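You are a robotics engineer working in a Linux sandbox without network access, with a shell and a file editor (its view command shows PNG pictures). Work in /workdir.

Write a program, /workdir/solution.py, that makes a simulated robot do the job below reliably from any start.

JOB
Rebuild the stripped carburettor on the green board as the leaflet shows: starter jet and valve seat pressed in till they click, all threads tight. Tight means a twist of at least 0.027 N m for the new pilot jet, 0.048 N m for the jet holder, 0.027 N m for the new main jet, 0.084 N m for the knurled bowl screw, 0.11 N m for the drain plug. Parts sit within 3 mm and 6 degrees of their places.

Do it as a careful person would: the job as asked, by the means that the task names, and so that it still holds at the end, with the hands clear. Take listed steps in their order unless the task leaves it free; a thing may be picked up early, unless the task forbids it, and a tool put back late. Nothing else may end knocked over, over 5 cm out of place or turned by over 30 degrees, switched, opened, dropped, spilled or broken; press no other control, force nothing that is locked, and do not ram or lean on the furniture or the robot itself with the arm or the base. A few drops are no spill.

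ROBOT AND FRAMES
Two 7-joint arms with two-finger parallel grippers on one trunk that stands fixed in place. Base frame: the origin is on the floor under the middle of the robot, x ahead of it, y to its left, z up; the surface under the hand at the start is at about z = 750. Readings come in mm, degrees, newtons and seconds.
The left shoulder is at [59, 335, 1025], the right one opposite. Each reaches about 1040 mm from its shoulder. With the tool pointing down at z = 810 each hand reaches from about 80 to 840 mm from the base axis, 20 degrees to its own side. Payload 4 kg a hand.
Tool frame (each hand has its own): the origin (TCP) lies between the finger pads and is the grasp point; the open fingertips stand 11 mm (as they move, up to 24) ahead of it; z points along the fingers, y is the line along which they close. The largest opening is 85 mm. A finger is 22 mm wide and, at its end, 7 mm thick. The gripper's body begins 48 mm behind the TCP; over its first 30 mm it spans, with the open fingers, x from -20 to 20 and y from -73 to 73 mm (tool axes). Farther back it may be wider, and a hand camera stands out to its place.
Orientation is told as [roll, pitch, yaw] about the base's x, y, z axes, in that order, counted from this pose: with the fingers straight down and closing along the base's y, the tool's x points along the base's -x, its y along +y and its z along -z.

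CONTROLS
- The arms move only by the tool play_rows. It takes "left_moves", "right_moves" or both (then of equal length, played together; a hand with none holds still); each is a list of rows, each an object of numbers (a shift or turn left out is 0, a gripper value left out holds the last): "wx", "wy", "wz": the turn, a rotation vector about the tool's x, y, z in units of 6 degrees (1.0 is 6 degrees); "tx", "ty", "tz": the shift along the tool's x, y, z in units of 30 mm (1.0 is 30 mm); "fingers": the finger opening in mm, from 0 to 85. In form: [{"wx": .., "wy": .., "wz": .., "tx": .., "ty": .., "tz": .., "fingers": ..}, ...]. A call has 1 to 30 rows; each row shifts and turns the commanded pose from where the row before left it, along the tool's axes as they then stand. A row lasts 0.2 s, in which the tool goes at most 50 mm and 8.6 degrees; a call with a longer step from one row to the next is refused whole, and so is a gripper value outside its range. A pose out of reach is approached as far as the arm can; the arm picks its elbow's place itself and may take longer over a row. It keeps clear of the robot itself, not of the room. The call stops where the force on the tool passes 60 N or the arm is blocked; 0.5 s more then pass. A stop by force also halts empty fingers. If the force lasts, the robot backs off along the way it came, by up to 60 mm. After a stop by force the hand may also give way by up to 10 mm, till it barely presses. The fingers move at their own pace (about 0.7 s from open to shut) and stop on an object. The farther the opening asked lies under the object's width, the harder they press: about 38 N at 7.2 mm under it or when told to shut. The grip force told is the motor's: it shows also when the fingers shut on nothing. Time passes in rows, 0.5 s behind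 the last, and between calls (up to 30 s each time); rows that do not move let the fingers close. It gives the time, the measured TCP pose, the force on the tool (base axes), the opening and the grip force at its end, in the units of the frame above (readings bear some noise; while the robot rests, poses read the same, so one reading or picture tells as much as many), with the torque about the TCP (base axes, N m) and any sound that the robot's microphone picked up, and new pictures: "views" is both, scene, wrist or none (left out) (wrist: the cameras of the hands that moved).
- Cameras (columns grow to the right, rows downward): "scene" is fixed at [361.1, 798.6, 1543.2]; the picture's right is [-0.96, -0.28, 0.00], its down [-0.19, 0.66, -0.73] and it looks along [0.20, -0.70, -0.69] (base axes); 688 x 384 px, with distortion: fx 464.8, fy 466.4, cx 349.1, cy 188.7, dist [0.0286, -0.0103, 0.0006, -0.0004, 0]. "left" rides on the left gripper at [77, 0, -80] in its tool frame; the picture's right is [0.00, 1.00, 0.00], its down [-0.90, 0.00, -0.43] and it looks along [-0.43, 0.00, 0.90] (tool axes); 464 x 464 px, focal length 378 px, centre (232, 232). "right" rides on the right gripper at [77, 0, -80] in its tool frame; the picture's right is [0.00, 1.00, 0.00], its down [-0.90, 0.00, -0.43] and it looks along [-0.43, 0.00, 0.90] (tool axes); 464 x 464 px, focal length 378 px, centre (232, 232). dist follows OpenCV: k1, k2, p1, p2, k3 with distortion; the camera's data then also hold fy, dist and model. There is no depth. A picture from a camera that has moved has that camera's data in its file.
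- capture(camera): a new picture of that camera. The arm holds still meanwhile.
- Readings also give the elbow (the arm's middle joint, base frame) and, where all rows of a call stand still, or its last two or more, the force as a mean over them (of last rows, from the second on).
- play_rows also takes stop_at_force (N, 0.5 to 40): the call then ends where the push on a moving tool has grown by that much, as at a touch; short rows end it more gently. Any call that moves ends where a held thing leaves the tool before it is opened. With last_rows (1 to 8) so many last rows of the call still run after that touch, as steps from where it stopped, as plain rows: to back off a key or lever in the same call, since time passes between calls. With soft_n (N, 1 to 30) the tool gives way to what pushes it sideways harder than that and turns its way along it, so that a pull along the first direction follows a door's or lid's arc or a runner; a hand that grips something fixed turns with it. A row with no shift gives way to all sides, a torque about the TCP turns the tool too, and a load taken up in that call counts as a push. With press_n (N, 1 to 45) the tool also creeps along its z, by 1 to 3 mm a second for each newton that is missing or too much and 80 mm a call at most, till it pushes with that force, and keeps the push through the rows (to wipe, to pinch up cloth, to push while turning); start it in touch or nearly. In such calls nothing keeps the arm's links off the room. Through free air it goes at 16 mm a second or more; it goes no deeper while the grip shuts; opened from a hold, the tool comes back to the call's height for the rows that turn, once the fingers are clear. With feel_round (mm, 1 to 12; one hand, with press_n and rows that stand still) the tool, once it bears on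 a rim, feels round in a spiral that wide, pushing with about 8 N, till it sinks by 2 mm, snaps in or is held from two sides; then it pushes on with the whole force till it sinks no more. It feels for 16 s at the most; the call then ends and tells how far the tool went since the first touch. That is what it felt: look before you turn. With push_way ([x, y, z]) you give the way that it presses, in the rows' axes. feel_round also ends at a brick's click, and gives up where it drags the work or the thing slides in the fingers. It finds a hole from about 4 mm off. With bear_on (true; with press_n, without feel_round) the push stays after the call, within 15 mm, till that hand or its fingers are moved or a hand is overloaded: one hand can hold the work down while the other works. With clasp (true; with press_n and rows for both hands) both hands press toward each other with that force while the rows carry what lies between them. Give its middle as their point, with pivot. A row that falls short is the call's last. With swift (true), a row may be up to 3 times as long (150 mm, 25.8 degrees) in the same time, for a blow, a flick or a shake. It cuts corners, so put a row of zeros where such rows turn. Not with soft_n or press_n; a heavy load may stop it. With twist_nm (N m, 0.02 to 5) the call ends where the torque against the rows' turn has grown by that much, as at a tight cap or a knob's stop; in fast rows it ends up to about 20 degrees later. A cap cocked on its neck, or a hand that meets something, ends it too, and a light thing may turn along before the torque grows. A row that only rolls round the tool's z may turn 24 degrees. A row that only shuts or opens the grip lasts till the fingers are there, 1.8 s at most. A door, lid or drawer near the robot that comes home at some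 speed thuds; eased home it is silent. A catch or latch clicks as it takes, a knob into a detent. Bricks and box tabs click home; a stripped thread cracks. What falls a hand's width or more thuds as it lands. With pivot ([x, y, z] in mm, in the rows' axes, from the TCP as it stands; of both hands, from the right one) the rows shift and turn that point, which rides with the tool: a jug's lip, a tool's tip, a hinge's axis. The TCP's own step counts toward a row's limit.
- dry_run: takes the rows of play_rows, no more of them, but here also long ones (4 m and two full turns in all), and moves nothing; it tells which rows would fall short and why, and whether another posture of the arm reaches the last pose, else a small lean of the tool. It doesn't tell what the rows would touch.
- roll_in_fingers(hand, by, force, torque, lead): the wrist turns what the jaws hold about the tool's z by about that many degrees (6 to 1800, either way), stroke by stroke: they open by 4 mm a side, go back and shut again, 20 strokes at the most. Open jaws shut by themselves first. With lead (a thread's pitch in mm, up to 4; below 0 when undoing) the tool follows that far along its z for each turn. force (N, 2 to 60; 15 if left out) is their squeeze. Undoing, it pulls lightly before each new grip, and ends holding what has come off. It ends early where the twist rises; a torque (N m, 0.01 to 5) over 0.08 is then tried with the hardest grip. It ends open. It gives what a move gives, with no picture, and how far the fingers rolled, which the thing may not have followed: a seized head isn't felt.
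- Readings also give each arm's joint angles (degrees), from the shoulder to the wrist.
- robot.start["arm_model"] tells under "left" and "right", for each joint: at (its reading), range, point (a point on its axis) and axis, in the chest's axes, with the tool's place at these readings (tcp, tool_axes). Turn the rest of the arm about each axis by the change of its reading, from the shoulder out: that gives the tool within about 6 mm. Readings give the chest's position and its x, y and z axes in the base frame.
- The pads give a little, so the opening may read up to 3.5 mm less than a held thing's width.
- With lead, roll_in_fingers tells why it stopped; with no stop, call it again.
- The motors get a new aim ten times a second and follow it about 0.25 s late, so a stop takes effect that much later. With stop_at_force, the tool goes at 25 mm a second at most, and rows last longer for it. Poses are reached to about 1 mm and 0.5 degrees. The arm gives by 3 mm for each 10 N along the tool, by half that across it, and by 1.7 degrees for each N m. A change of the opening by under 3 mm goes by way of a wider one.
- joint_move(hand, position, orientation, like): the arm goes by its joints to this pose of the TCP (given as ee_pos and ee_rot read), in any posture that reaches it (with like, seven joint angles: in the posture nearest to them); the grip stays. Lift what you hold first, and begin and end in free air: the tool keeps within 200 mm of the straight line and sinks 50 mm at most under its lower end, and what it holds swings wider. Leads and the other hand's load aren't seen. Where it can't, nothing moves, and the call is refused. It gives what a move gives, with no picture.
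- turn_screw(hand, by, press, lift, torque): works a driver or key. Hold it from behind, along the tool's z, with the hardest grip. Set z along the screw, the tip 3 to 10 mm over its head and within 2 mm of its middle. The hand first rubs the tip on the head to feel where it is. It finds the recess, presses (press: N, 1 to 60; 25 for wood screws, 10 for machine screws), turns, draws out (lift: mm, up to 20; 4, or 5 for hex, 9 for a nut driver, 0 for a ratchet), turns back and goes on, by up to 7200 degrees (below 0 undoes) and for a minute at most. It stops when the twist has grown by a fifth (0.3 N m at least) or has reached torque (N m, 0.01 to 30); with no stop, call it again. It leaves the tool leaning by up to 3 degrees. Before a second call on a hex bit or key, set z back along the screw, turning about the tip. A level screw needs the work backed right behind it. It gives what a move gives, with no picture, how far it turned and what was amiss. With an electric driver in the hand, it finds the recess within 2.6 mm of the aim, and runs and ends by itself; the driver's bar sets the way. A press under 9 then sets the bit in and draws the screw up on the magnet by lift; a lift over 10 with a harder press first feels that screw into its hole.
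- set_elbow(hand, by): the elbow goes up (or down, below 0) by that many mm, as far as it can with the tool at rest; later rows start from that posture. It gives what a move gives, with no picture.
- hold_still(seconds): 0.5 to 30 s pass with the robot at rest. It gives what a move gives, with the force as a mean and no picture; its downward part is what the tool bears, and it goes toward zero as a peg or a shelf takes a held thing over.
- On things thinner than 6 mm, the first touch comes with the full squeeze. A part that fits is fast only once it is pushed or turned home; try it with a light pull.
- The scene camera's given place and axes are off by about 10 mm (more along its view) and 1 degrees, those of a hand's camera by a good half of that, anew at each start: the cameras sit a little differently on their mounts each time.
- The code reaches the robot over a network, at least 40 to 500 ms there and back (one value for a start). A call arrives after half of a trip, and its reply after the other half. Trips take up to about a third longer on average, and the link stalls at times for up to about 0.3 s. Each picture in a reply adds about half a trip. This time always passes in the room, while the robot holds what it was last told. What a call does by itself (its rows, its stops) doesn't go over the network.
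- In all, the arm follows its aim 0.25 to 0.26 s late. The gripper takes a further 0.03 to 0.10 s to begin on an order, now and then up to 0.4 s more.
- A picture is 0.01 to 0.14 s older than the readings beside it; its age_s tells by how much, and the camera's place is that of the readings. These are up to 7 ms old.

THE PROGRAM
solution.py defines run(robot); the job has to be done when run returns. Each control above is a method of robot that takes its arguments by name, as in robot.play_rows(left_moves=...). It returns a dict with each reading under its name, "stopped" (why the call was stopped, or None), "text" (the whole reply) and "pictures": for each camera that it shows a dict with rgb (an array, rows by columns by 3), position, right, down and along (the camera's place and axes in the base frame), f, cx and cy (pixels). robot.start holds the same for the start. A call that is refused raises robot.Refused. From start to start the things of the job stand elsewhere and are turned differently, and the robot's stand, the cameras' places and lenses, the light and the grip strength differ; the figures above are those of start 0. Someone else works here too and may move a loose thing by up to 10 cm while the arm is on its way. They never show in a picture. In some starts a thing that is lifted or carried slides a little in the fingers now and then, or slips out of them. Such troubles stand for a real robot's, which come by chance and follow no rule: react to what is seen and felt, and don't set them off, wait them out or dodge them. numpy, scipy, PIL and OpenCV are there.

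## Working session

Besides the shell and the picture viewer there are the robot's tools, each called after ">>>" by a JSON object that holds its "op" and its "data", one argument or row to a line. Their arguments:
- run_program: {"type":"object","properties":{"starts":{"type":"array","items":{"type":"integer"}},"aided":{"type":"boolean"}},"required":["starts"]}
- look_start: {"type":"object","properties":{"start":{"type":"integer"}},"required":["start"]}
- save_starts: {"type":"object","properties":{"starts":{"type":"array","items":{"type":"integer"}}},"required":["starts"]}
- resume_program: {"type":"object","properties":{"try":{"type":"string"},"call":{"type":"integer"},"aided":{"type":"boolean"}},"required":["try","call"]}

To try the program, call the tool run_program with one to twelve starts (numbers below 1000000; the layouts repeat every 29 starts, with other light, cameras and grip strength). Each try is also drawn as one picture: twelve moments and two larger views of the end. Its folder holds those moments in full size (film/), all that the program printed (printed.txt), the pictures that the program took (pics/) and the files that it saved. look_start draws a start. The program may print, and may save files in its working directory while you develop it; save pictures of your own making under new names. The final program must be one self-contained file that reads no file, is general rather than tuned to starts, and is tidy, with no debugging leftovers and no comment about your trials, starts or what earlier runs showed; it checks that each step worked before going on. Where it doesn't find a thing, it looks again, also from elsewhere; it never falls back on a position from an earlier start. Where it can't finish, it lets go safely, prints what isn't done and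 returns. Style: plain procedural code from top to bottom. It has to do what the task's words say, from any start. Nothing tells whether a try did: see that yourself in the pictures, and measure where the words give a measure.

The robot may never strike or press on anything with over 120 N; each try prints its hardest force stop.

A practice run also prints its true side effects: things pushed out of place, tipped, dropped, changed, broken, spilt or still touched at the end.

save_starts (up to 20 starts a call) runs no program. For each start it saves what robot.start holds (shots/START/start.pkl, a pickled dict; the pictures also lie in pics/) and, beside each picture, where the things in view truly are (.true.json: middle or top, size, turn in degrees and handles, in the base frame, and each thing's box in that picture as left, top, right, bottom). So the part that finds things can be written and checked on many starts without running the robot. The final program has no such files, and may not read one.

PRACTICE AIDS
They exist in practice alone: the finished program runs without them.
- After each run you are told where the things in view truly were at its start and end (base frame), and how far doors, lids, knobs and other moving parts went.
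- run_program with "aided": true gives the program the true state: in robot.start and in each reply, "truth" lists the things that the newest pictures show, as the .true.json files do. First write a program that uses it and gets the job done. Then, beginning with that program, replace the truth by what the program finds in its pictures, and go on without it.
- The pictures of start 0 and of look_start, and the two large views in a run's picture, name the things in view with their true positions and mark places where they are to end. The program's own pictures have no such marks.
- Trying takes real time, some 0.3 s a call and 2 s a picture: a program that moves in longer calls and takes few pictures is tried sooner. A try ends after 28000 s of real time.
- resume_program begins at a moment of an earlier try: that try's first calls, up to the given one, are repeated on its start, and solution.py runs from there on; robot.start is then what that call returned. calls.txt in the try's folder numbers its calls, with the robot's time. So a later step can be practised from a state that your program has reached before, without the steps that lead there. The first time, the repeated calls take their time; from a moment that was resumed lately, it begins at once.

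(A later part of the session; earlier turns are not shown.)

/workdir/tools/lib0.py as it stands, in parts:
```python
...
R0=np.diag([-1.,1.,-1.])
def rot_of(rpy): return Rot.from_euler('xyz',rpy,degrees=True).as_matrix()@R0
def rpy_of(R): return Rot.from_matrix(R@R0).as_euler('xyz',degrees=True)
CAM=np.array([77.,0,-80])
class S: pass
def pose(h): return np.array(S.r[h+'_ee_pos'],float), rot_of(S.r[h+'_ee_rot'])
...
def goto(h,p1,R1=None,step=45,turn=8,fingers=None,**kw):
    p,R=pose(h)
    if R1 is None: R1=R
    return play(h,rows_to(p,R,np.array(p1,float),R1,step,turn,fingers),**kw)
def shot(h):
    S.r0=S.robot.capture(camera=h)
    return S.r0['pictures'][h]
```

View /workdir/v/a.png

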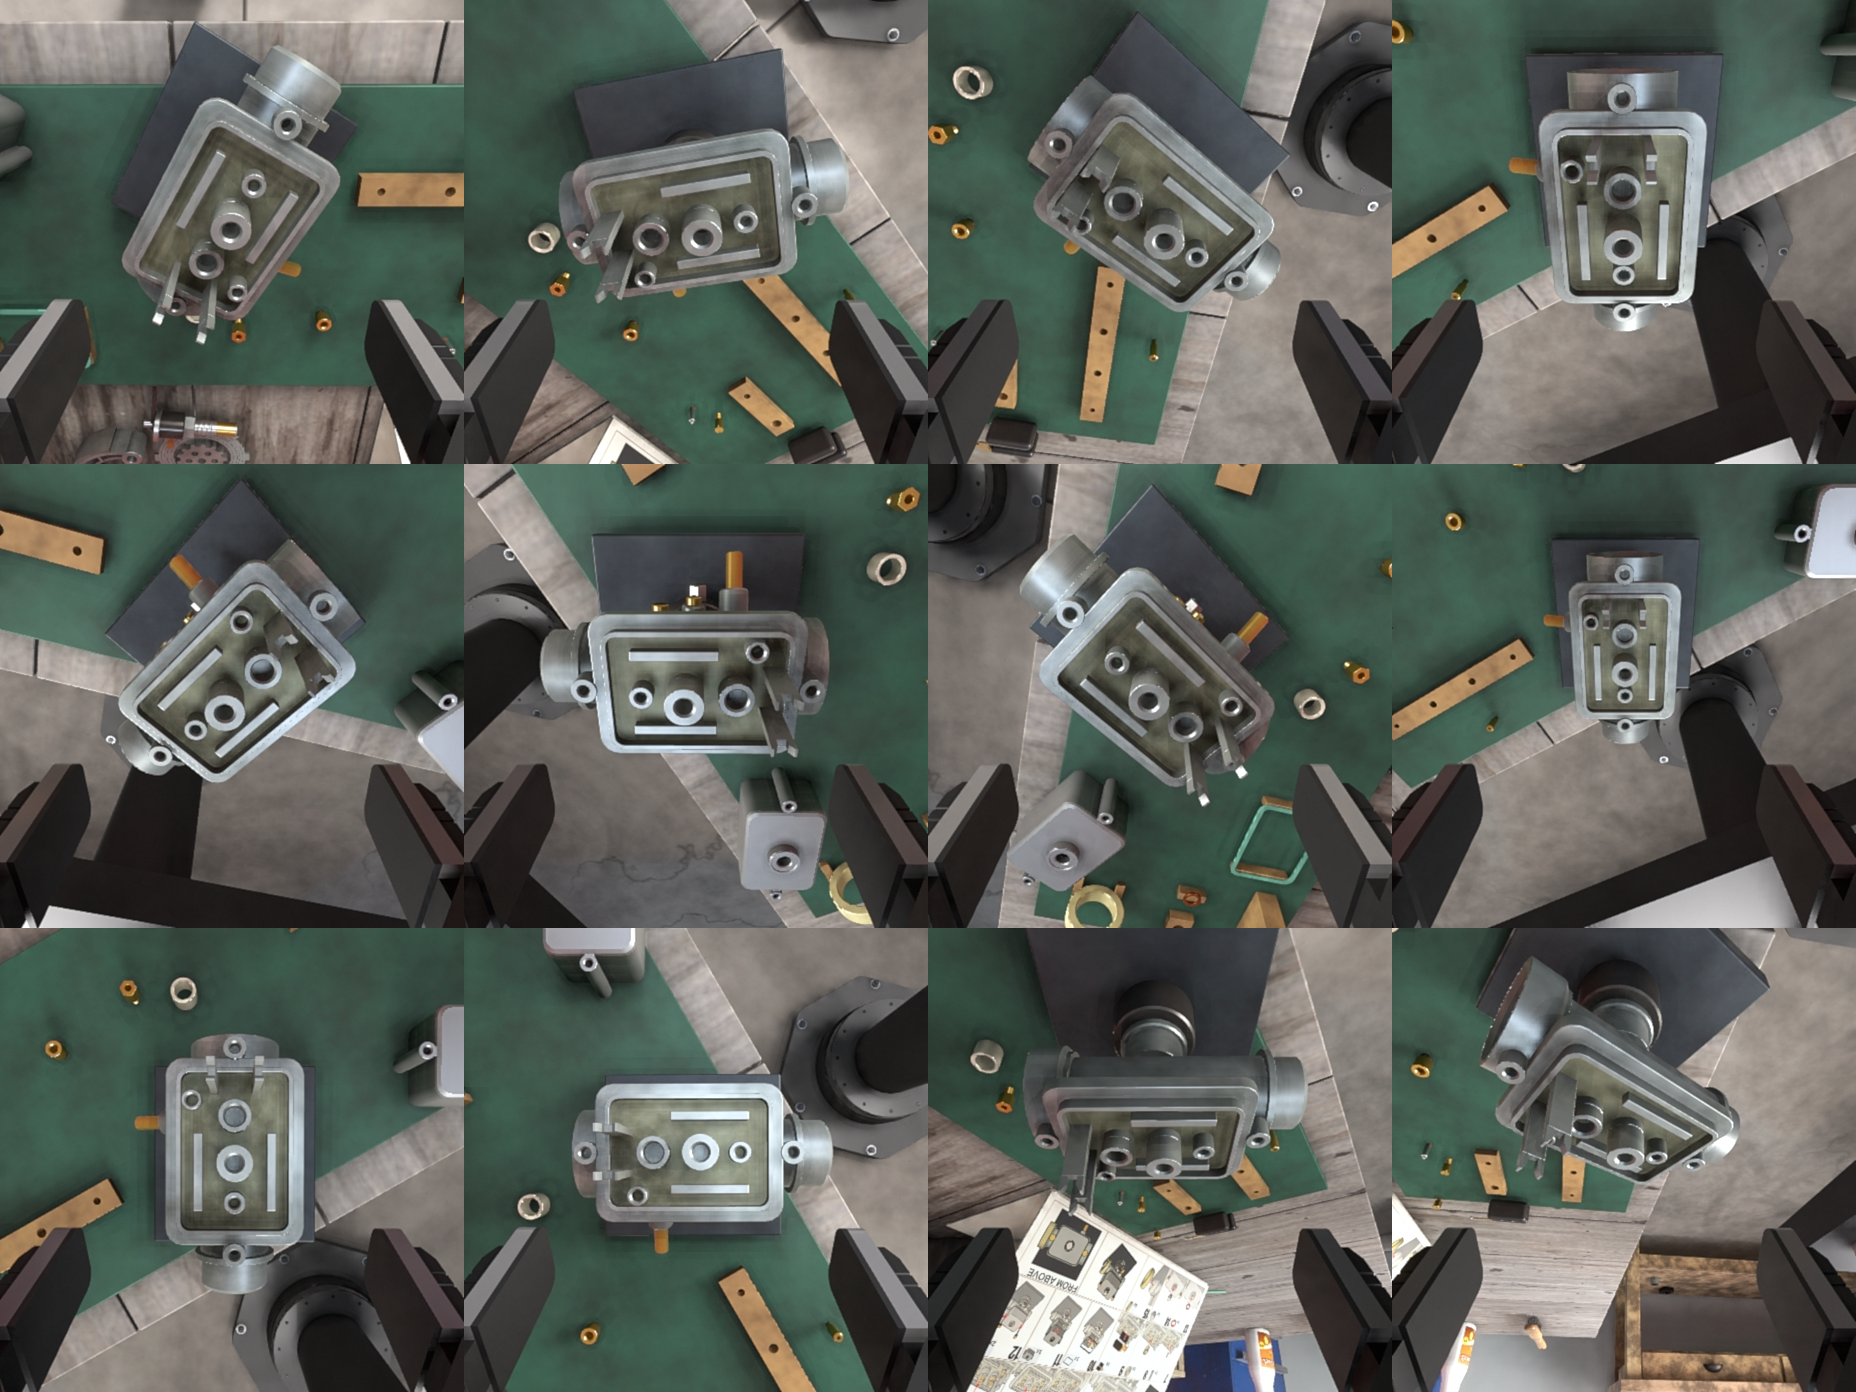

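```bash
cd /workdir; python3 - <<'E'
import pickle,numpy as np,sys
sys.path.insert(0,'tools')
from lib0 import *
print(cv2.__version__, np.__version__)
import scipy; print(scipy.__version__)
for s in range(0,29):
    d=pickle.load(open(f'shots/{s}/start.pkl','rb'))
    out=f"{s} "
    for h in('left','right'):
        p=d['pictures'][h]; R=rot_of(d[h+'_ee_rot']); t=np.array(d[h+'_ee_pos'])
        out+=f"{h[0]} f{p['f']} {np.round(t)} {np.round(R.T@(p['position']-t),1)} {np.round(R.T@p['along'],3)} j7 {d[h+'_joint angles'][6]} | "
    print(out, np.round(d['pictures']['scene']['position']), np.round(d['chest position']), np.round(d['chest axes'][0],3))
E
```

```text
4.12.0 2.3.5
1.16.1
0 l f378.5 [ 422.  183. 1121.] [ 75.9  -0.9 -80.2] [-0.429 -0.001  0.903] j7 148.5 | r f378.5 [ 474. -266. 1059.] [ 77.4   1.  -79.8] [-0.429 -0.     0.903] j7 143.5 |  [ 361.  799. 1543.] [  -0.    0. 1025.] [ 1. -0.  0.]
1 l f378.5 [ 451.   88. 1120.] [ 76.6   1.3 -80.2] [-0.431  0.001  0.902] j7 143.5 | r f378.5 [ 483. -249. 1077.] [ 77.2  -1.  -79.7] [-0.43   0.001  0.903] j7 150.9 |  [ 300.  847. 1448.] [  -0.   -0. 1025.] [ 1. -0.  0.]
2 l f378.5 [ 442.  127. 1087.] [ 76.1  -0.4 -80.1] [-0.431 -0.001  0.902] j7 143.5 | r f378.5 [ 493. -368. 1076.] [ 77.6   0.7 -79.9] [-0.431 -0.001  0.902] j7 -149.7 |  [ 225. -949. 1105.] [  -0.    0. 1025.] [ 1. -0.  0.]
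3 l f378.5 [ 419.  189. 1116.] [ 76.5   1.  -80.1] [-0.43  -0.001  0.903] j7 140.1 | r f378.5 [ 422. -182. 1079.] [ 77.4  -1.  -79.8] [-0.43  -0.001  0.903] j7 140.4 |  [ 187.  759. 1541.] [   0.    0. 1025.] [1. 0. 0.]
4 l f378.5 [ 414.  200. 1109.] [ 78.   -0.7 -80.1] [-0.43   0.002  0.903] j7 152.3 | r f378.5 [ 438. -141. 1063.] [ 75.9   0.4 -79.9] [-0.43   0.002  0.903] j7 140.7 |  [  26.  803. 1398.] [   0.    0. 1025.] [1. 0. 0.]
5 l f378.5 [ 399.  228. 1142.] [ 78.    0.6 -80.2] [-0.431  0.     0.902] j7 155.8 | r f378.5 [ 451.  -90. 1129.] [ 76.2  -0.8 -80.1] [-0.431  0.002  0.902] j7 143.7 |  [ -14.  786. 1525.] [  -0.    0. 1025.] [ 1. -0.  0.]
6 l f378.5 [ 426.  174. 1067.] [ 76.5   0.9 -80.2] [-0.431  0.001  0.902] j7 144.3 | r f378.5 [ 393. -238. 1113.] [ 77.2  -1.1 -79.7] [-0.43   0.001  0.903] j7 134.7 |  [ 276.  862. 1505.] [  -0.   -0. 1025.] [1. 0. 0.]
7 l f378.5 [ 378.  262. 1134.] [ 77.8   1.2 -80.4] [-0.43  -0.002  0.903] j7 167.6 | r f378.5 [ 451.  -91. 1045.] [ 76.4  -1.1 -79.7] [-0.431 -0.001  0.902] j7 140.7 |  [ 237.  896. 1499.] [   0.   -0. 1025.] [1. 0. 0.]
8 l f378.5 [ 423.  180. 1134.] [ 76.1  -1.  -80.2] [-0.431 -0.001  0.902] j7 150.5 | r f378.5 [ 403. -221. 1092.] [ 77.7   0.4 -79.7] [-0.431 -0.001  0.902] j7 146.3 |  [ 227.  728. 1566.] [  -0.   -0. 1025.] [1. 0. 0.]
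9 l f378.5 [ 444.  119. 1091.] [ 77.8   1.1 -80.4] [-0.431  0.001  0.902] j7 142.4 | r f378.5 [ 446. -311. 1055.] [ 76.2  -0.9 -79.7] [-0.432  0.002  0.902] j7 142.1 |  [ 396.  869. 1440.] [  -0.   -0. 1025.] [ 1. -0.  0.]
10 l f378.5 [ 487.  241. 1056.] [ 77.6  -0.9 -80.3] [-0.43  -0.     0.903] j7 152.2 | r f378.5 [ 430. -162. 1100.] [ 76.3   1.  -79.9] [-0.43  -0.     0.903] j7 142.4 |  [ 326.  826. 1597.] [   0.   -0. 1025.] [1. 0. 0.]
11 l f378.5 [ 506.  198. 1054.] [ 77.3   0.7 -80.4] [-0.431 -0.001  0.902] j7 145.4 | r f378.5 [ 426. -172. 1115.] [ 76.7  -0.7 -79.9] [-0.431 -0.001  0.902] j7 148.3 |  [ -40.  819. 1127.] [  -0.   -0. 1025.] [ 1. -0.  0.]
12 l f378.5 [ 417.  193. 1110.] [ 76.9  -0.8 -80.6] [-0.429 -0.     0.904] j7 153.9 | r f378.5 [ 399. -228. 1129.] [ 76.9   1.1 -79.9] [-0.428 -0.     0.904] j7 140.2 |  [ 132.  839. 1475.] [  -0.    0. 1025.] [ 1. -0.  0.]
13 l f378.5 [ 502.  208. 1056.] [ 75.8   0.2 -80.4] [-0.431 -0.002  0.902] j7 145.7 | r f378.5 [ 429. -166. 1134.] [ 77.9  -0.3 -79.9] [-0.431 -0.001  0.902] j7 146.9 |  [ -44. -636. 1184.] [  -0.   -0. 1025.] [ 1. -0.  0.]
14 l f378.5 [ 427.  170. 1069.] [ 77.5   1.  -80.3] [-0.431 -0.002  0.902] j7 146.8 | r f378.5 [ 470. -272. 1092.] [ 76.2  -1.3 -80.2] [-0.431 -0.002  0.902] j7 154.7 |  [ 176.   58. 1856.] [  -0.   -0. 1025.] [ 1. -0.  0.]
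15 l f378.5 [ 454.   76. 1083.] [ 77.    1.1 -80.3] [-0.43  -0.002  0.903] j7 141.8 | r f378.5 [ 398. -231. 1136.] [ 77.1  -0.7 -79.7] [-0.43  -0.002  0.903] j7 137.2 |  [ 353.  704. 1578.] [   0.    0. 1025.] [ 1. -0.  0.]
16 l f378.5 [ 440.  131. 1041.] [ 78.1  -0.1 -80.1] [-0.43   0.     0.903] j7 143.6 | r f378.5 [ 466. -280. 1058.] [ 76.   -0.1 -80.1] [-0.431  0.002  0.902] j7 141.4 |  [ 224.  867. 1455.] [   0.   -0. 1025.] [ 1. -0.  0.]
17 l f378.5 [ 401.  225. 1122.] [ 77.5   0.9 -80.1] [-0.432  0.     0.902] j7 154.6 | r f378.5 [ 429. -165. 1117.] [ 76.3  -0.4 -80.1] [-0.432  0.     0.902] j7 147.1 |  [ 365.  793. 1675.] [  -0.    0. 1025.] [ 1. -0.  0.]
18 l f378.5 [ 503.  206. 1053.] [ 76.3   0.6 -80.1] [-0.431 -0.002  0.902] j7 147.6 | r f378.5 [ 445. -115. 1081.] [ 77.8  -0.2 -79.7] [-0.431 -0.002  0.902] j7 143.4 |  [  78.  860. 1434.] [  -0.   -0. 1025.] [ 1. -0.  0.]
19 l f378.5 [ 422.  183. 1084.] [ 74.3   0.2 -72.4] [-0.431 -0.     0.902] j7 148.8 | r f378.5 [ 431. -161. 1104.] [ 76.2  -0.2 -79.8] [-0.431 -0.     0.902] j7 146.8 |  [ 212.  928. 1448.] [   0.   -0. 1025.] [ 1. -0.  0.]
20 l f378.5 [ 433.  155. 1102.] [ 76.4   0.9 -80.1] [-0.431  0.001  0.902] j7 145.6 | r f378.5 [ 484. -246. 1040.] [ 77.2  -0.9 -79.9] [-0.431  0.001  0.903] j7 151.0 |  [ 382.  627. 1695.] [  -0.    0. 1025.] [ 1. -0.  0.]
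21 l f378.5 [ 451.   87. 1120.] [ 76.2   0.7 -80.2] [-0.428  0.     0.904] j7 142.1 | r f378.5 [ 467. -461. 1060.] [ 77.5  -0.7 -80.1] [-0.427 -0.     0.904] j7 -141.0 |  [  -6. -677. 1462.] [  -0.    0. 1025.] [ 1. -0.  0.]
22 l f378.5 [ 492.  347. 1097.] [ 77.4  -1.1 -80.3] [-0.431 -0.001  0.902] j7 -162.3 | r f378.5 [ 450.  -98. 1038.] [ 76.7   1.1 -80. ] [-0.431 -0.001  0.902] j7 138.5 |  [ 287.  103. 1857.] [   0.   -0. 1025.] [ 1. -0.  0.]
23 l f378.5 [ 446.  113. 1059.] [ 76.3  -1.5 -79.2] [-0.43   0.002  0.903] j7 139.8 | r f378.5 [ 488. -239. 1066.] [ 76.9   1.  -79.5] [-0.43   0.002  0.903] j7 150.3 |  [ 277.  119. 1873.] [  -0.    0. 1025.] [ 1. -0.  0.]
24 l f378.5 [ 385.  251. 1131.] [ 76.1  -0.7 -80. ] [-0.431 -0.002  0.903] j7 128.4 | r f378.5 [ 452.  -83. 1124.] [ 77.8   0.7 -79.9] [-0.431 -0.002  0.902] j7 142.5 |  [ -54.  920. 1139.] [   0.   -0. 1025.] [ 1. -0.  0.]
25 l f378.5 [ 457.  294. 1098.] [ 78.6  -0.8 -79.8] [-0.43  -0.     0.903] j7 160.2 | r f378.5 [ 430. -164. 1130.] [ 76.4   0.9 -80. ] [-0.431  0.     0.902] j7 147.7 |  [ 284.   45. 1850.] [  -0.    0. 1025.] [ 1. -0.  0.]
26 l f378.5 [ 418.  193. 1118.] [ 75.9   0.2 -80.1] [-0.431 -0.002  0.902] j7 151.3 | r f378.5 [ 436. -147. 1081.] [ 77.7   0.1 -80.1] [-0.431 -0.002  0.902] j7 142.7 |  [ 304.  -10. 1851.] [   0.    0. 1025.] [ 1. -0.  0.]
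27 l f378.5 [ 465.  282. 1051.] [ 76.7  -0.7 -79.1] [-0.43  -0.002  0.903] j7 159.3 | r f378.5 [ 436. -147. 1066.] [ 77.    0.4 -79.8] [-0.43  -0.002  0.903] j7 142.0 |  [ 146.  891. 1478.] [   0.    0. 1025.] [ 1. -0.  0.]
28 l f378.5 [ 362.  103. 1144.] [ 75.9  -0.6 -80.4] [-0.43  -0.001  0.903] j7 142.9 | r f378.5 [ 467. -278. 1051.] [ 78.7   0.5 -79.9] [-0.431 -0.     0.902] j7 141.5 |  [ 282.  601. 1708.] [   0.   -0. 1025.] [ 1. -0.  0.]
```

```bash
cd /workdir; cat > tools/cal0.py <<'E'
import numpy as np, cv2, pickle
from scipy.spatial.transform import Rotation as Rot
from scipy.optimize import least_squares
def camRT(p):
    R=np.stack([p['right'],p['down'],p['along']],1); u,s,v=np.linalg.svd(R); return u@v,np.array(p['position'],float)
def feats(p):
    g=cv2.cvtColor(p['rgb'],cv2.COLOR_RGB2GRAY)
    m=np.full(g.shape,255,np.uint8); m[290:,:105]=0; m[290:,-105:]=0
    s=cv2.SIFT_create(contrastThreshold=0.01,enable_precise_upscale=True)
    k,d=s.detectAndCompute(g,m)
    return np.array([x.pt for x in k])+0.5,d
def pairs(P):
    F=[feats(p) for p in P]; out=[]
    for i in range(len(P)):
        for j in range(i+1,len(P)):
            m=cv2.BFMatcher().knnMatch(F[i][1],F[j][1],k=2)
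            for a,b in m:
                if a.distance<0.7*b.distance: out.append((i,j,*F[i][0][a.queryIdx],*F[j][0][a.trainIdx]))
    return np.array(out)
def resid(x,P,M):
    dR=Rot.from_rotvec(np.radians(x[3:6])).as_matrix(); f=378.5+x[6]
    RT=[camRT(p) for p in P]
    Rs=np.array([R@dR for R,t in RT]); ts=np.array([t+R@x[:3] for R,t in RT])
    i=M[:,0].astype(int); j=M[:,1].astype(int)
    def d(uv,k):
        a=(uv-232-x[8:10])/f; a=a*(1+x[7]*(a**2).sum(1,keepdims=True))
        return np.einsum('nij,nj->ni',Rs[k],np.c_[a,np.ones(len(a))])
    a=d(M[:,2:4],i); b=d(M[:,4:6],j); t=ts[j]-ts[i]
    na=np.cross(t,b); nb=np.cross(t,a)
    e=(a*na).sum(1)
    ga=np.einsum('nji,nj->ni',Rs[i],na)[:,:2]; gb=np.einsum('nji,nj->ni',Rs[j],nb)[:,:2]
    return f*e/np.sqrt((ga**2).sum(1)+(gb**2).sum(1))
if __name__=='__main__':
    P=pickle.load(open('runs/005_start0/pics.pkl','rb'))[:13]
    M=pairs(P); print(len(M))
    for free in (6,7,8,10):
        x=np.zeros(10)
        for sc in (5,2,0.5):
            r=least_squares(lambda y:resid(np.r_[y,np.zeros(10-free)],P,M),x[:free],loss='cauchy',f_scale=sc); x[:free]=r.x
        e=resid(x,P,M); ok=abs(e)<1.5
        J=r.jac; print(free,np.round(x,3),ok.sum(),np.median(abs(e[ok])),np.round(0.5*np.sqrt(np.diag(np.linalg.inv(J.T@J))),2))
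E
python3 tools/cal0.py
```

```text
3139
6 [ 2.397  2.589 -0.208  0.179 -0.468 -0.012  0.     0.     0.     0.   ] 1947 0.23407633219602894 [0.07 0.06 0.42 0.01 0.02 0.03]
7 [ 2.38   2.582  0.417  0.177 -0.465 -0.016 -1.302  0.     0.     0.   ] 1949 0.23475516577075026 [0.07 0.06 0.53 0.01 0.02 0.03 0.71]
8 [ 2.407  2.646 -0.725  0.193 -0.471 -0.008  0.096 -0.005  0.     0.   ] 1948 0.23333261955125303 [0.07 0.07 0.78 0.02 0.02 0.03 0.99 0.  ]
10 [ 2.454  2.725 -0.833  0.107 -0.415 -0.011  0.974 -0.005  0.479  0.76 ] 1952 0.2345983719535255 [0.08 0.08 0.78 0.06 0.05 0.03 1.07 0.   0.35 0.47]
```

```bash
cd /workdir; python3 - <<'E'
import pickle,numpy as np,sys
sys.path.insert(0,'tools')
from lib0 import *
from cal0 import camRT
np.set_printoptions(suppress=True,precision=2,linewidth=200)
P=pickle.load(open('runs/005_start0/pics.pkl','rb'))+[]
a=np.arctan2(.43,.9026)
RC=np.array([[0,1,0],[-np.cos(a),0,-np.sin(a)],[-np.sin(a),0,np.cos(a)]]).T
for p in P:
    t,R=p['tcp']; Rc,c=camRT(p); Rt=Rc@RC.T
    print(t,rpy_of(R),'tool',Rt.T@(c-t)-CAM,'base',c-t-Rt@CAM,np.degrees(Rot.from_matrix(R.T@Rt).as_rotvec()))
for s in (19,23,27):
    d=pickle.load(open(f'shots/{s}/start.pkl','rb')); print(d['text'][:330])
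E
```

```text
[521.6 -23.3 926.3] [0. 0. 0.] tool [-0.79 -1.24 -0.19] base [ 0.79 -1.24  0.19] [0.05 0.08 0.05]
[517.7 -15.  924.9] [ 0.1 -0.1 50. ] tool [ 0.48 -1.24 -0.22] base [ 0.64 -1.17  0.21] [-0.07  0.09  0.02]
[507.1 -11.7 926.1] [ -0.2  -0.1 100.1] tool [ 0.9  -0.7  -0.16] base [ 0.85 -0.77  0.16] [-0.08 -0.02  0.17]
[499.7 -17.4 925.8] [  0.   -0.2 149.8] tool [ 1.03  0.73 -0.39] base [ 0.52 -1.15  0.38] [-0.09 -0.08  0.1 ]
[498.9 -26.  924.8] [   0.1   -0.1 -164.9] tool [-0.03  1.24 -0.55] base [ 0.29 -1.2   0.56] [ 0.01 -0.09  0.11]
[504.1 -33.5 925. ] [   0.1    0.  -119.8] tool [-0.61  0.8  -0.25] base [ 0.39 -0.92  0.26] [ 0.05 -0.12  0.1 ]
[512.5 -34.4 925.2] [  0.3  -0.1 -74.9] tool [-1.52  0.67 -0.46] base [ 1.04 -1.3   0.47] [ 0.12 -0.02  0.15]
[510.8 -23.4 995.4] [  0.1   0.2 149.9] tool [ 1.09  0.62 -0.51] base [ 0.63 -1.08  0.52] [-0.03 -0.06 -0.04]
[480.9  -5.5 929.9] [  0.1  25.  150.2] tool [ 0.66  0.4  -0.03] base [ 0.31 -0.64  0.3 ] [-0.01 -0.08  0.04]
[526.8   6.8 929.8] [-0.1 25.1 59.7] tool [ 0.4  -1.22 -0.09] base [ 0.89 -0.9   0.25] [-0.02  0.07 -0.08]
[496.2 -46.2 935.3] [  0.  -30.   59.7] tool [ 0.32 -1.2  -0.02] base [ 0.89 -0.86 -0.15] [-0.13 -0.02  0.1 ]
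[510.8 -40.1 934.1] [ -0.2 -30.   98.6] tool [ 0.57 -0.7  -0.83] base [ 0.83 -0.8   0.43] [-0.09  0.05  0.1 ]
[510.9 -39.1 934.4] [ -0.2 -29.4  99.6] tool [ 0.52 -0.62 -0.83] base [ 0.76 -0.75  0.46] [-0.01 -0.03  0.1 ]
[ 546.7 -140.4  889.1] [  0.2  -0.5 -50.3] tool [-1.2  -0.23 -0.34] base [ 0.58 -1.07  0.35] [0.05 0.09 0.02]
[ 546.7 -140.4  889. ] [  0.2  -0.5 -50.3] tool [-1.2  -0.23 -0.45] base [ 0.59 -1.07  0.45] [0.05 0.09 0.02]
[ 546.7 -140.4  889. ] [  0.2  -0.5 -50.3] tool [-1.2  -0.23 -0.44] base [ 0.58 -1.07  0.45] [0.05 0.09 0.02]
[ 546.7 -140.4  889. ] [  0.2  -0.5 -50.3] tool [-1.2  -0.23 -0.44] base [ 0.58 -1.07  0.45] [0.05 0.09 0.02]
[ 546.7 -140.4  889.1] [  0.2  -0.5 -50.3] tool [-1.2  -0.23 -0.34] base [ 0.59 -1.07  0.35] [0.05 0.09 0.02]
[ 546.7 -140.4  889.1] [  0.2  -0.5 -50.3] tool [-1.2  -0.23 -0.34] base [ 0.58 -1.07  0.35] [0.05 0.09 0.02]
t: 0.0
left_ee_pos: [421.9, 183.0, 1083.5]
left_ee_rot: [0.0, 0.0, 0.0]
left_contact_force: [0.1, 0.1, 0.2]
left_torque: [0.01, 0.03, 0.02]
left_gripper_width: 85.2
left_grip_force: 0.1
left_joint angles: [-7.9, 14.3, -38.8, 86.4, 9.0, 82.4, 148.8]
left_elbow: [158.6, 346.9, 1434.5]
right_ee_pos: [430.7, -160.8, 1104.1]
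right_ee
t: 0.0
left_ee_pos: [445.7, 112.7, 1059.0]
left_ee_rot: [0.0, 0.0, 0.0]
left_contact_force: [-0.3, 0.5, -0.5]
left_torque: [0.02, -0.02, 0.0]
left_gripper_width: 85.5
left_grip_force: 0.0
left_joint angles: [6.8, 21.8, -33.4, 80.8, 12.0, 80.9, 139.8]
left_elbow: [213.6, 317.6, 1414.6]
right_ee_pos: [487.9, -239.1, 1065.7]
right_
t: 0.0
left_ee_pos: [464.6, 281.9, 1050.6]
left_ee_rot: [0.0, 0.0, 0.0]
left_contact_force: [0.1, 0.4, 0.3]
left_torque: [-0.03, -0.02, -0.01]
left_gripper_width: 85.2
left_grip_force: 0.0
left_joint angles: [-26.5, 19.5, -45.9, 88.3, 14.2, 78.2, 159.3]
left_elbow: [178.5, 395.5, 1424.2]
right_ee_pos: [435.6, -147.1, 1065.9]
rig
```

```bash
cd /workdir; cat > tools/vw.py <<'E'
import numpy as np, cv2, pickle
from scipy.spatial.transform import Rotation as Rot
np.set_printoptions(suppress=True,precision=2,linewidth=200)
def cam(p,x):
    R=np.stack([p['right'],p['down'],p['along']],1); u,s,v=np.linalg.svd(R); R=u@v
    return dict(R=R@Rot.from_rotvec(np.radians(x[3:6])).as_matrix(),t=np.array(p['position'])+R@x[:3],rgb=p['rgb'],f=p['f'])
def proj(c,P):
    Q=(np.asarray(P,float)-c['t'])@c['R']; return 231.5+c['f']*Q[...,:2]/Q[...,2:]
def rayof(c,uv):
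    uv=np.asarray(uv,float); return np.concatenate([(uv-231.5)/c['f'],np.ones(uv.shape[:-1]+(1,))],-1)@c['R'].T
def onz(c,uv,z):
    d=rayof(c,uv); return c['t']+d*((z-c['t'][2])/d[...,2:])
def tri(cs,uvs):
    A=np.zeros((3,3));b=np.zeros(3)
    for c,uv in zip(cs,uvs):
        d=rayof(c,uv); d/=np.linalg.norm(d); M=np.eye(3)-np.outer(d,d); A+=M; b+=M@c['t']
    return np.linalg.solve(A,b)
def plane(c,o,ex,ey,xr,yr,s,grid=10):
    xs=np.arange(xr[0],xr[1],1/s); ys=np.arange(yr[1],yr[0],-1/s)
    P=np.array(o)+xs[None,:,None]*np.array(ex)+ys[:,None,None]*np.array(ey)
    uv=proj(c,P).astype(np.float32)
    im=cv2.remap(c['rgb'][...,::-1].copy(),uv[...,0],uv[...,1],cv2.INTER_CUBIC)
    if grid:
        ov=im.copy()
        for x in range(int(np.ceil(xr[0]/grid))*grid,int(xr[1]),grid):
            u=int(round((x-xr[0])*s)); cv2.line(ov,(u,0),(u,im.shape[0]),(0,255,255),1); cv2.putText(im,str(x),(u+2,12),0,.4,(0,0,255))
        for y in range(int(np.ceil(yr[0]/grid))*grid,int(yr[1]),grid):
            v=int(round((yr[1]-y)*s)); cv2.line(ov,(0,v),(im.shape[1],v),(0,255,255),1); cv2.putText(im,str(y),(2,v-2),0,.4,(0,0,255))
        im=cv2.addWeighted(im,.75,ov,.25,0)
    return im
def tile(ims,n):
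    h=max(i.shape[0] for i in ims); w=max(i.shape[1] for i in ims)
    ims=[cv2.copyMakeBorder(i,0,h-i.shape[0],0,w-i.shape[1],0) for i in ims]
    while len(ims)%n: ims.append(np.zeros_like(ims[0]))
    return np.vstack([np.hstack(ims[i:i+n]) for i in range(0,len(ims),n)])
def Rz(a): return Rot.from_euler('z',a,degrees=True).as_matrix()
E
python3 - <<'E'
import sys; sys.path.insert(0,'tools')
from vw import *
P=pickle.load(open('runs/005_start0/pics.pkl','rb'))
C=[cam(p,np.array([2.397,2.589,-0.208,0.179,-0.468,-0.012])) for p in P]
B=Rz(150); o=np.array([508,-23,0.])-4*B[:,0]
ims=[plane(C[i],o+[0,0,868],B[:,0],B[:,1],(-66,70),(-42,42),6.5) for i in (9,5)]
ims+=[plane(C[i],o,B[:,0],[0,0,1],(-66,70),(820,904),6.5) for i in (10,5)]
cv2.imwrite('v/a.png',tile(ims,2))
print([(B.T@(C[i]['t']-o)) for i in (9,5,10)])
E
```

```text
[array([   3.97,   -1.8 , 1035.42]), array([  -0.87,  -63.27, 1006.41]), array([  4.32, 131.67, 968.16])]
```

View /workdir/v/a.png

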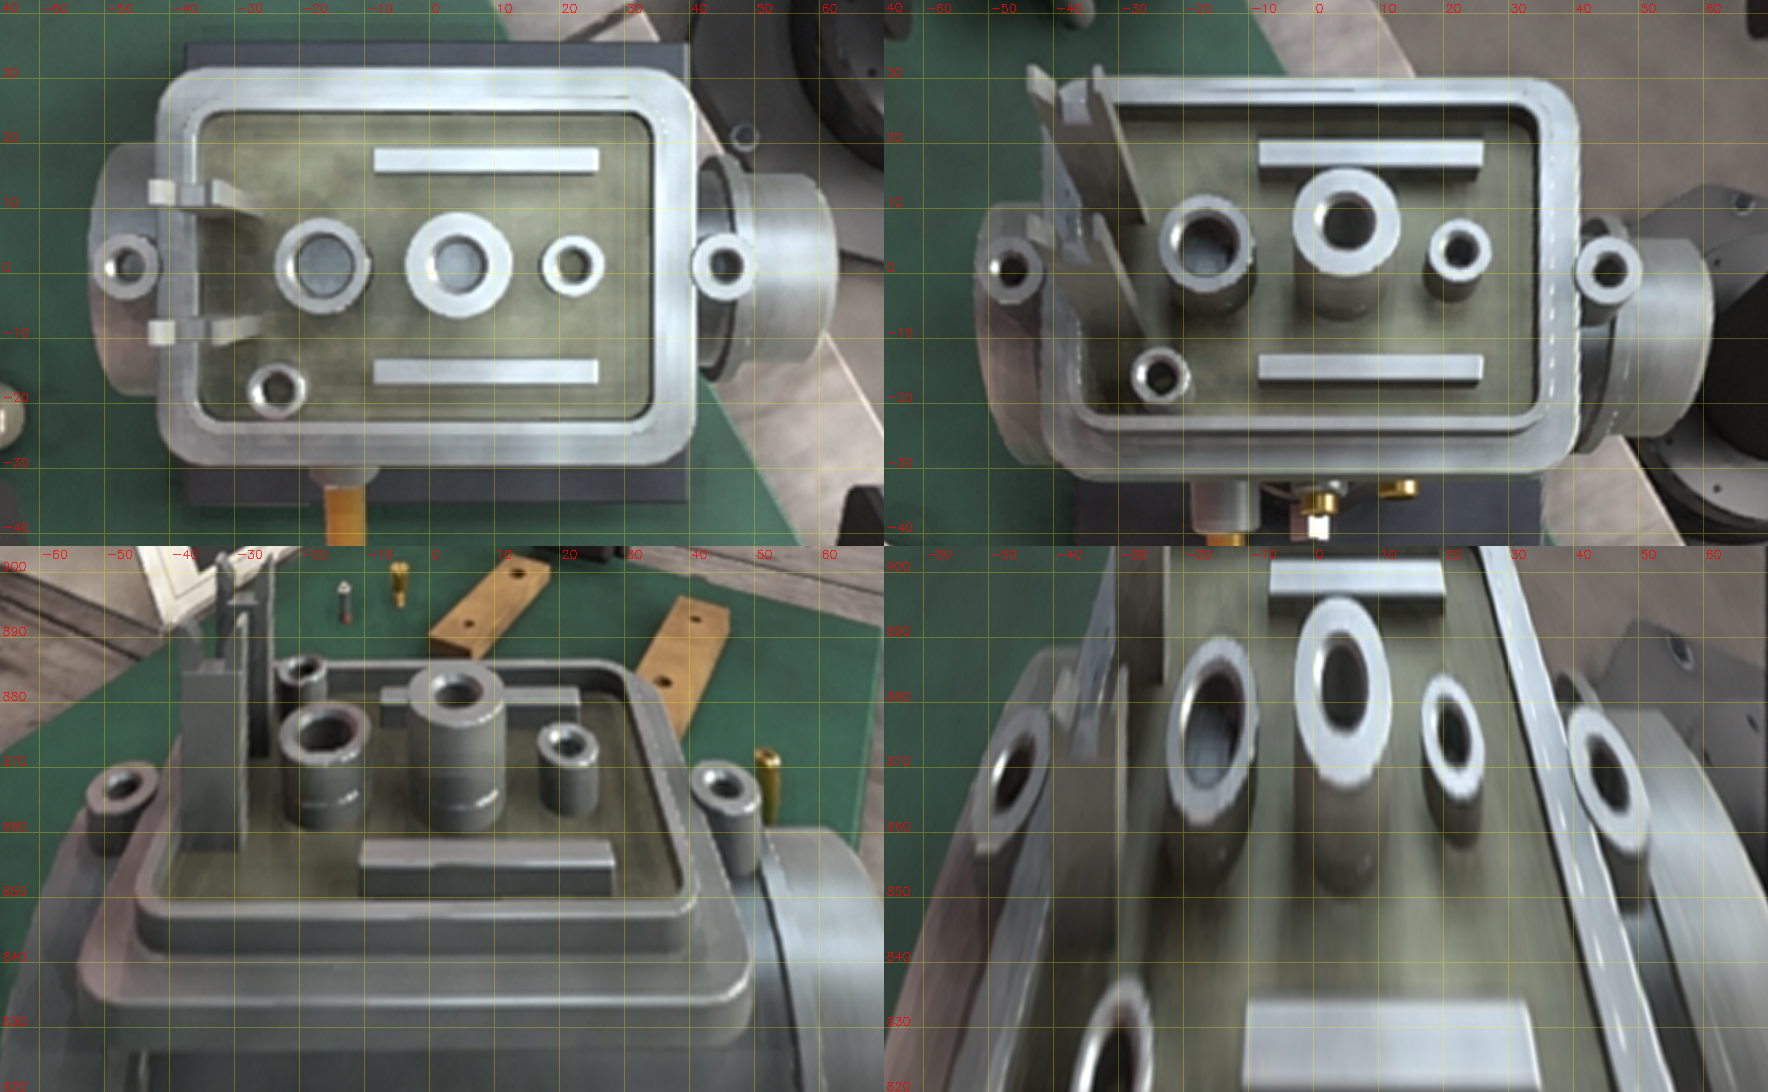

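```bash
cd /workdir; cat >> tools/vw.py <<'E'
from scipy.optimize import least_squares
from scipy.ndimage import map_coordinates
def prep(c):
    if 'img' not in c: c['img']=cv2.GaussianBlur(np.sqrt(c['rgb'].astype(np.float32)/255),(0,0),0.6)
    return c['img']
def samp(img,uv):
    sh=uv.shape[:-1]; u=uv.reshape(-1,uv.shape[-2],2).astype(np.float32)
    return cv2.remap(img,u[...,0],u[...,1],cv2.INTER_CUBIC,borderMode=cv2.BORDER_REPLICATE).reshape(sh+(-1,))
def edges(c,P,T,reach):
    uv=proj(c,P); t=proj(c,P+0.05*T)-uv; t/=np.linalg.norm(t,axis=1,keepdims=True)+1e-12; n=np.c_[t[:,1],-t[:,0]]
    s=np.arange(-reach-1,reach+1.01,0.25)
    prof=samp(prep(c),uv[:,None]+s[None,:,None]*n[:,None])
    g=np.linalg.norm(prof[:,4:]-prof[:,:-4],axis=2); s=s[2:-2]
    pk=(g[:,1:-1]>=g[:,:-2])&(g[:,1:-1]>g[:,2:])
    sc=np.where(pk,g[:,1:-1]*np.exp(-.5*(s[1:-1]/reach)**2),0); k=sc.argmax(1)+1; i=np.arange(len(k))
    a,b,d=g[i,k-1],g[i,k],g[i,k+1]; off=s[k]+0.25*0.5*(a-d)/np.minimum(a-2*b+d,-1e-9)
    ok=(sc.max(1)>0.02)&(uv>3).all(1)&(uv<460).all(1)
    return uv+np.where(ok,off,0)[:,None]*n,n,np.where(ok,np.minimum(b/0.1,1),0)
def circ(x,y,z,r,n=36):
    a=np.arange(n)*2*np.pi/n
    return np.c_[x+r*np.cos(a),y+r*np.sin(a),np.full(n,z)],np.c_[-np.sin(a),np.cos(a),0*a]
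def seg(a,b,n=10):
    a=np.array(a,float);b=np.array(b,float); s=(np.arange(n)[:,None]+.5)/n
    return a+s*(b-a),np.tile((b-a)/np.linalg.norm(b-a),(n,1))
def cat(l): return np.vstack([a for a,b in l]),np.vstack([b for a,b in l])
def fit(C,model,x,reaches=(4,3,2,1.5,1.5)):
    x=np.array(x,float)
    for reach in reaches:
        E=[edges(c,*model(x,c),reach) for c in C]
        def res(y): return np.concatenate([((proj(c,model(y,c)[0])-q)*n).sum(1)*w for c,(q,n,w) in zip(C,E)])
        r=least_squares(res,x,loss='cauchy',f_scale=reach/4); x=r.x
    w=np.concatenate([e[2] for e in E])
    return x,np.median(abs(r.fun[w>.5]))
E
python3 - <<'E'
import sys; sys.path.insert(0,'tools')
from vw import *
P=pickle.load(open('runs/005_start0/pics.pkl','rb'))[:12]
C=[cam(p,np.array([2.397,2.589,-0.208,0.179,-0.468,-0.012])) for p in P]
B=Rz(150); o=np.array([508,-23,0.])-4*B[:,0]+B@[-.7,1.1,0]
def W(m): return m[0]@B.T+o,m[1]@B.T
for name,x in dict(sA=(-46,0,868,5),sB=(46,0,868,5),tower=(5,0,881,7.5),towerh=(5,0,880,3.3),seat=(-15,0,875,7),seath=(-15,0,874,4.6),pilot=(22,0,873,4.5),piloth=(22,0,872,2.2),st=(-22,-19,870,4.4),sth=(-22,-19,869,2.2),sAh=(-46,0,867,2.2),sBh=(46,0,867,2.2)).items():
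    print(name,*fit(C[:10],lambda x,c:W(circ(*x)),x))
def rect(x0,x1,y0,y1,z,m=0): return cat([seg((x0+m,y0,z),(x1-m,y0,z)),seg((x0+m,y1,z),(x1-m,y1,z)),seg((x0,y0+m,z),(x0,y1-m,z),4),seg((x1,y0+m,z),(x1,y1-m,z),4)])
for name,x,m in (('rib1',(-8,26,14.5,18,868),.5),('rib2',(-8,26,-18,-14.5,868),.5),('rim',(-35,35,-23.5,23.5,868),6),('rimo',(-36.8,36.8,-25.5,25.5,868),6),('flange',(-42.5,42.5,-31.5,31.5,863),10),('base',(-60,60,-55,55,772),5)):
    print(name,*fit(C,lambda x,c:W(rect(*x,m)),x))
E
```

```text
sA [-46.23   0.   867.18   5.11] 0.28141944672398306
sB [ 46.42  -0.05 867.13   5.18] 0.242389964426655
tower [  5.18  -0.02 881.67   7.53] 0.2687093368319674
towerh [  5.48  -0.02 881.86   3.81] 0.3457642773995107
seat [-14.97  -0.04 875.6    6.99] 0.25433127427234214
seath [-14.91  -0.01 874.69   4.24] 0.3454027242607051
pilot [ 22.32  -0.03 873.58   4.62] 0.278550423520575
piloth [ 22.52  -0.02 873.65   2.49] 0.3431167201159511
st [-21.99 -19.44 870.73   3.59] 0.6495264797736349
sth [-21.74 -18.55 872.97   2.42] 0.2758580544168667
sAh [-45.8    0.04 866.41   2.44] 0.38174576741673333
sBh [ 46.63   0.02 867.25   2.51] 0.24290011205301404
rib1 [ -7.79  26.29  14.19  17.91 870.69] 0.22292970265581402
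rib2 [ -7.8   26.32 -17.95 -14.22 870.47] 0.2619777045760877
rim [-34.41  34.76 -23.68  23.53 870.53] 0.20976309432848847
rimo [-35.93  35.41 -25.11  25.07 867.68] 0.26207398458235265
flange [-41.87  42.38 -31.07  31.03 865.6 ] 0.30981680532086747
base [-58.99  59.27 -54.07  54.56 777.32] 0.2985234122462658
```

```bash
cd /workdir; python3 - <<'E'
import sys; sys.path.insert(0,'tools')
from vw import *
P=pickle.load(open('runs/005_start0/pics.pkl','rb'))
cv2.imwrite('v/a.png',tile([cv2.resize(P[i]['rgb'][200:,:,::-1],None,fx=1.3,fy=1.3) for i in range(13,19)],3))
E
cat tools/lib0.py > solution.py; cat >> solution.py <<'E'
def run(robot):
    S.robot=robot; S.r=robot.start
    pics=[]
    def sh(h,n):
        p=shot(h); p['tcp']=pose(h); p['hand']=h; p['w']=S.r[h+'_gripper_width']; p['name']=n; pics.append(p)
    def views(h,n,P,vs,d=30):
        P=np.array(P,float)
        for yaw,tilt in vs:
            R=rot_of([0,tilt,yaw])
            goto(h,P-R@[30,0,d],R); sh(h,n)
        p,R=pose(h); goto(h,p+[0,0,60],rot_of([0,0,yaw]))
    goto('right',[450,-420,1060],R0)
    goto('left',[600,220,950],R0)
    views('left','float',[610,263,775],[(0,0),(90,0),(90,-25),(180,-10)],45)
    views('left','main',[677,255,768],[(180,0),(90,0),(20,-30)])
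    views('left','pilot',[648,165,768],[(20,-30),(20,0),(100,0)])
    views('left','starter',[488,129,772],[(-10,0),(-10,-30)])
    goto('left',[660,60,950],rot_of([0,0,180]))
    views('left','seat',[635,47,769],[(200,0),(200,-30)])
    views('left','holder',[640,-35,769],[(180,-30),(180,0),(100,0)])
    goto('left',[500,250,1050],rot_of([0,0,90]))
    goto('right',[600,-250,950],R0)
    views('right','gasket',[655,-180,772],[(0,0),(0,-30),(-90,-20),(-90,0)],60)
    views('right','screw',[675,-285,815],[(-90,0),(0,0),(0,-30)],45)
    views('right','washer',[600,-285,772],[(-10,0),(-90,-30),(-90,0)],40)
    views('right','plug',[583,-335,772],[(-90,0),(-180,0),(-270,-30)],40)
    views('right','collar',[521,-285,800],[(-270,-30),(-270,0),(-180,0)],45)
    goto('right',[484,-230,960],rot_of([0,0,-90]))
    views('right','bowl',[484,-199,805],[(-120,0),(-30,0),(-30,-25),(20,0)],70)
    pickle.dump(pics,open('pics.pkl','wb'))
E
```

```text
(no output)
```

View /workdir/v/a.png

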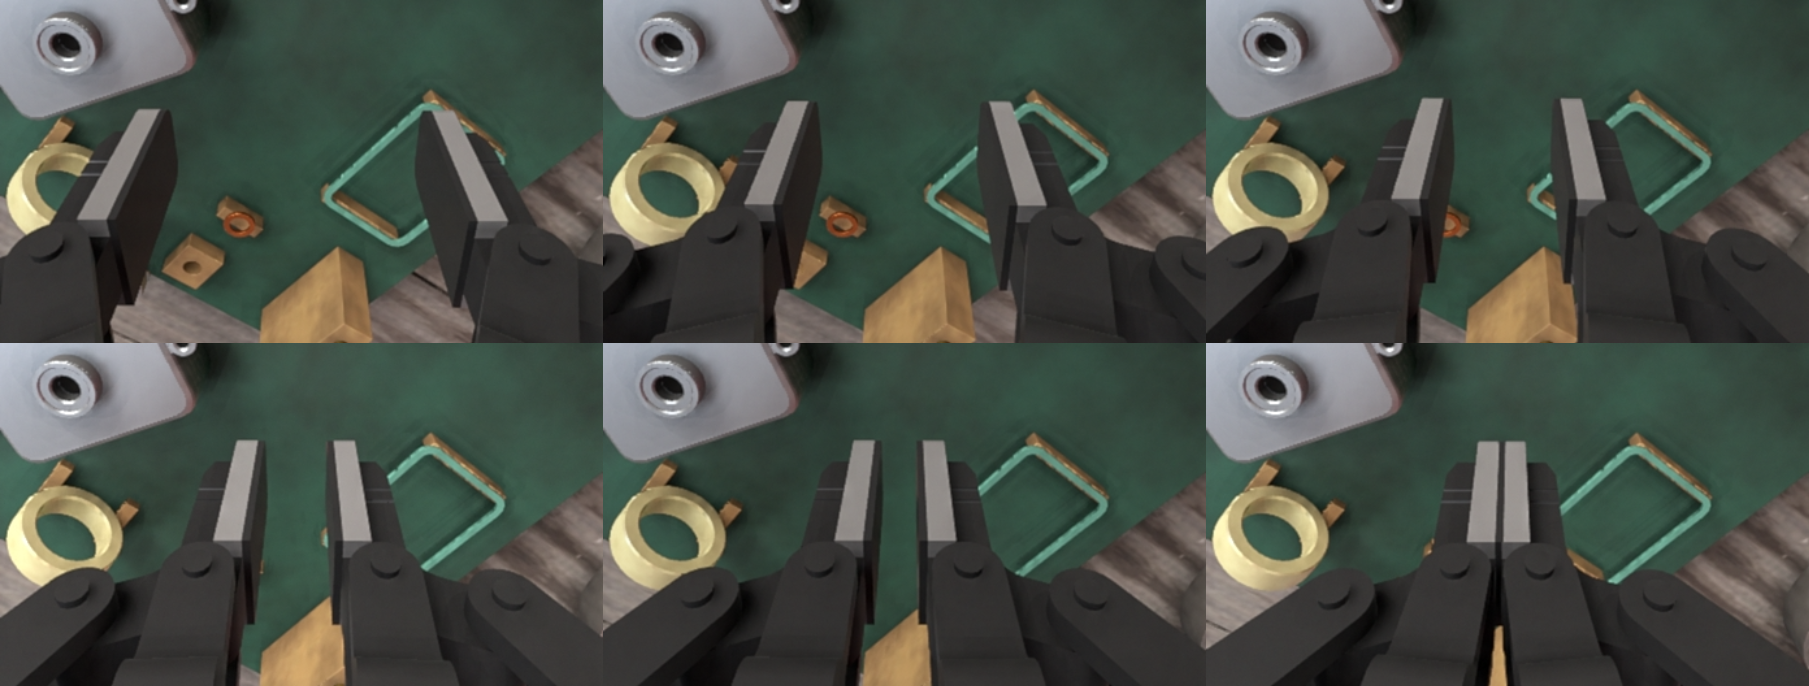

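>>> {"op": "run_program", "data": {
  "starts": [0]
}}

```text
start 0: the program ran to its end; ended at 122 s after 92 calls; force stops 0; side effects: none; picture: runs/006_start0/film.png
truly, at the start (base frame, mm): stripped carburettor body middle [508.0, -23.0, 830.0], turned 150.0 degrees; twin float middle [610.0, 263.0, 769.0], turned 177.0 degrees; jet baffle middle [626.0, -50.0, 768.0], turned -175.0 degrees; bowl gasket middle [655.0, -180.0, 772.0], turned -90.0 degrees; washed float bowl middle [484.0, -199.0, 786.0], turned 60.0 degrees; copper washer middle [605.0, -262.0, 772.0], turned -90.0 degrees; intake collar middle [521.0, -285.0, 787.0], turned 180.0 degrees; new pilot jet middle [648.0, 173.0, 769.0], turned 62.0 degrees; starter jet middle [488.0, 129.0, 772.0], turned 110.0 degrees; float valve seat middle [635.0, 47.0, 769.0], turned 62.0 degrees; jet holder middle [643.0, -18.0, 771.0], turned -62.0 degrees; new main jet middle [677.0, 255.0, 768.0], turned 114.0 degrees; drain plug middle [583.0, -335.0, 771.0], turned -56.0 degrees; knurled bowl screw middle [675.0, -262.0, 793.0], turned -90.0 degrees; knurled bowl screw middle [675.0, -307.0, 793.0], turned -90.0 degrees; green job board middle [590.0, -40.0, 780.0], turned -90.0 degrees
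truly, at the end (base frame, mm): stripped carburettor body middle [508.0, -23.0, 830.0], turned 150.0 degrees; twin float middle [607.0, 266.0, 769.0], turned 179.0 degrees; jet baffle middle [626.0, -50.0, 768.0], turned -175.0 degrees; bowl gasket middle [655.0, -180.0, 772.0], turned -90.0 degrees; washed float bowl middle [484.0, -199.0, 786.0], turned 60.0 degrees; copper washer middle [605.0, -262.0, 772.0], turned -90.0 degrees; intake collar middle [520.0, -284.0, 787.0], turned -169.0 degrees; starter jet middle [488.0, 129.0, 772.0], turned 110.0 degrees; float valve seat middle [635.0, 47.0, 769.0], turned 62.0 degrees; jet holder middle [643.0, -18.0, 771.0], turned -62.0 degrees; new main jet middle [676.0, 200.0, 766.0], turned 177.0 degrees; drain plug middle [583.0, -335.0, 771.0], turned -56.0 degrees; green job board middle [590.0, -40.0, 780.0], turned -90.0 degrees; fuel tap lever middle [750.0, -97.0, 759.0], turned to 0.0 degrees (shut 0.0, open 90.0); fuel tap middle [774.0, -64.0, 763.0], turned -96.0 degrees; brake shoe middle [832.0, -154.0, 762.0], turned 162.0 degrees
truly, parts that move: fuel tap lever turns from 0 (shut) to 90 (open) degrees: 0 at the start, 0 to 0 on the way, 0 at the end
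```

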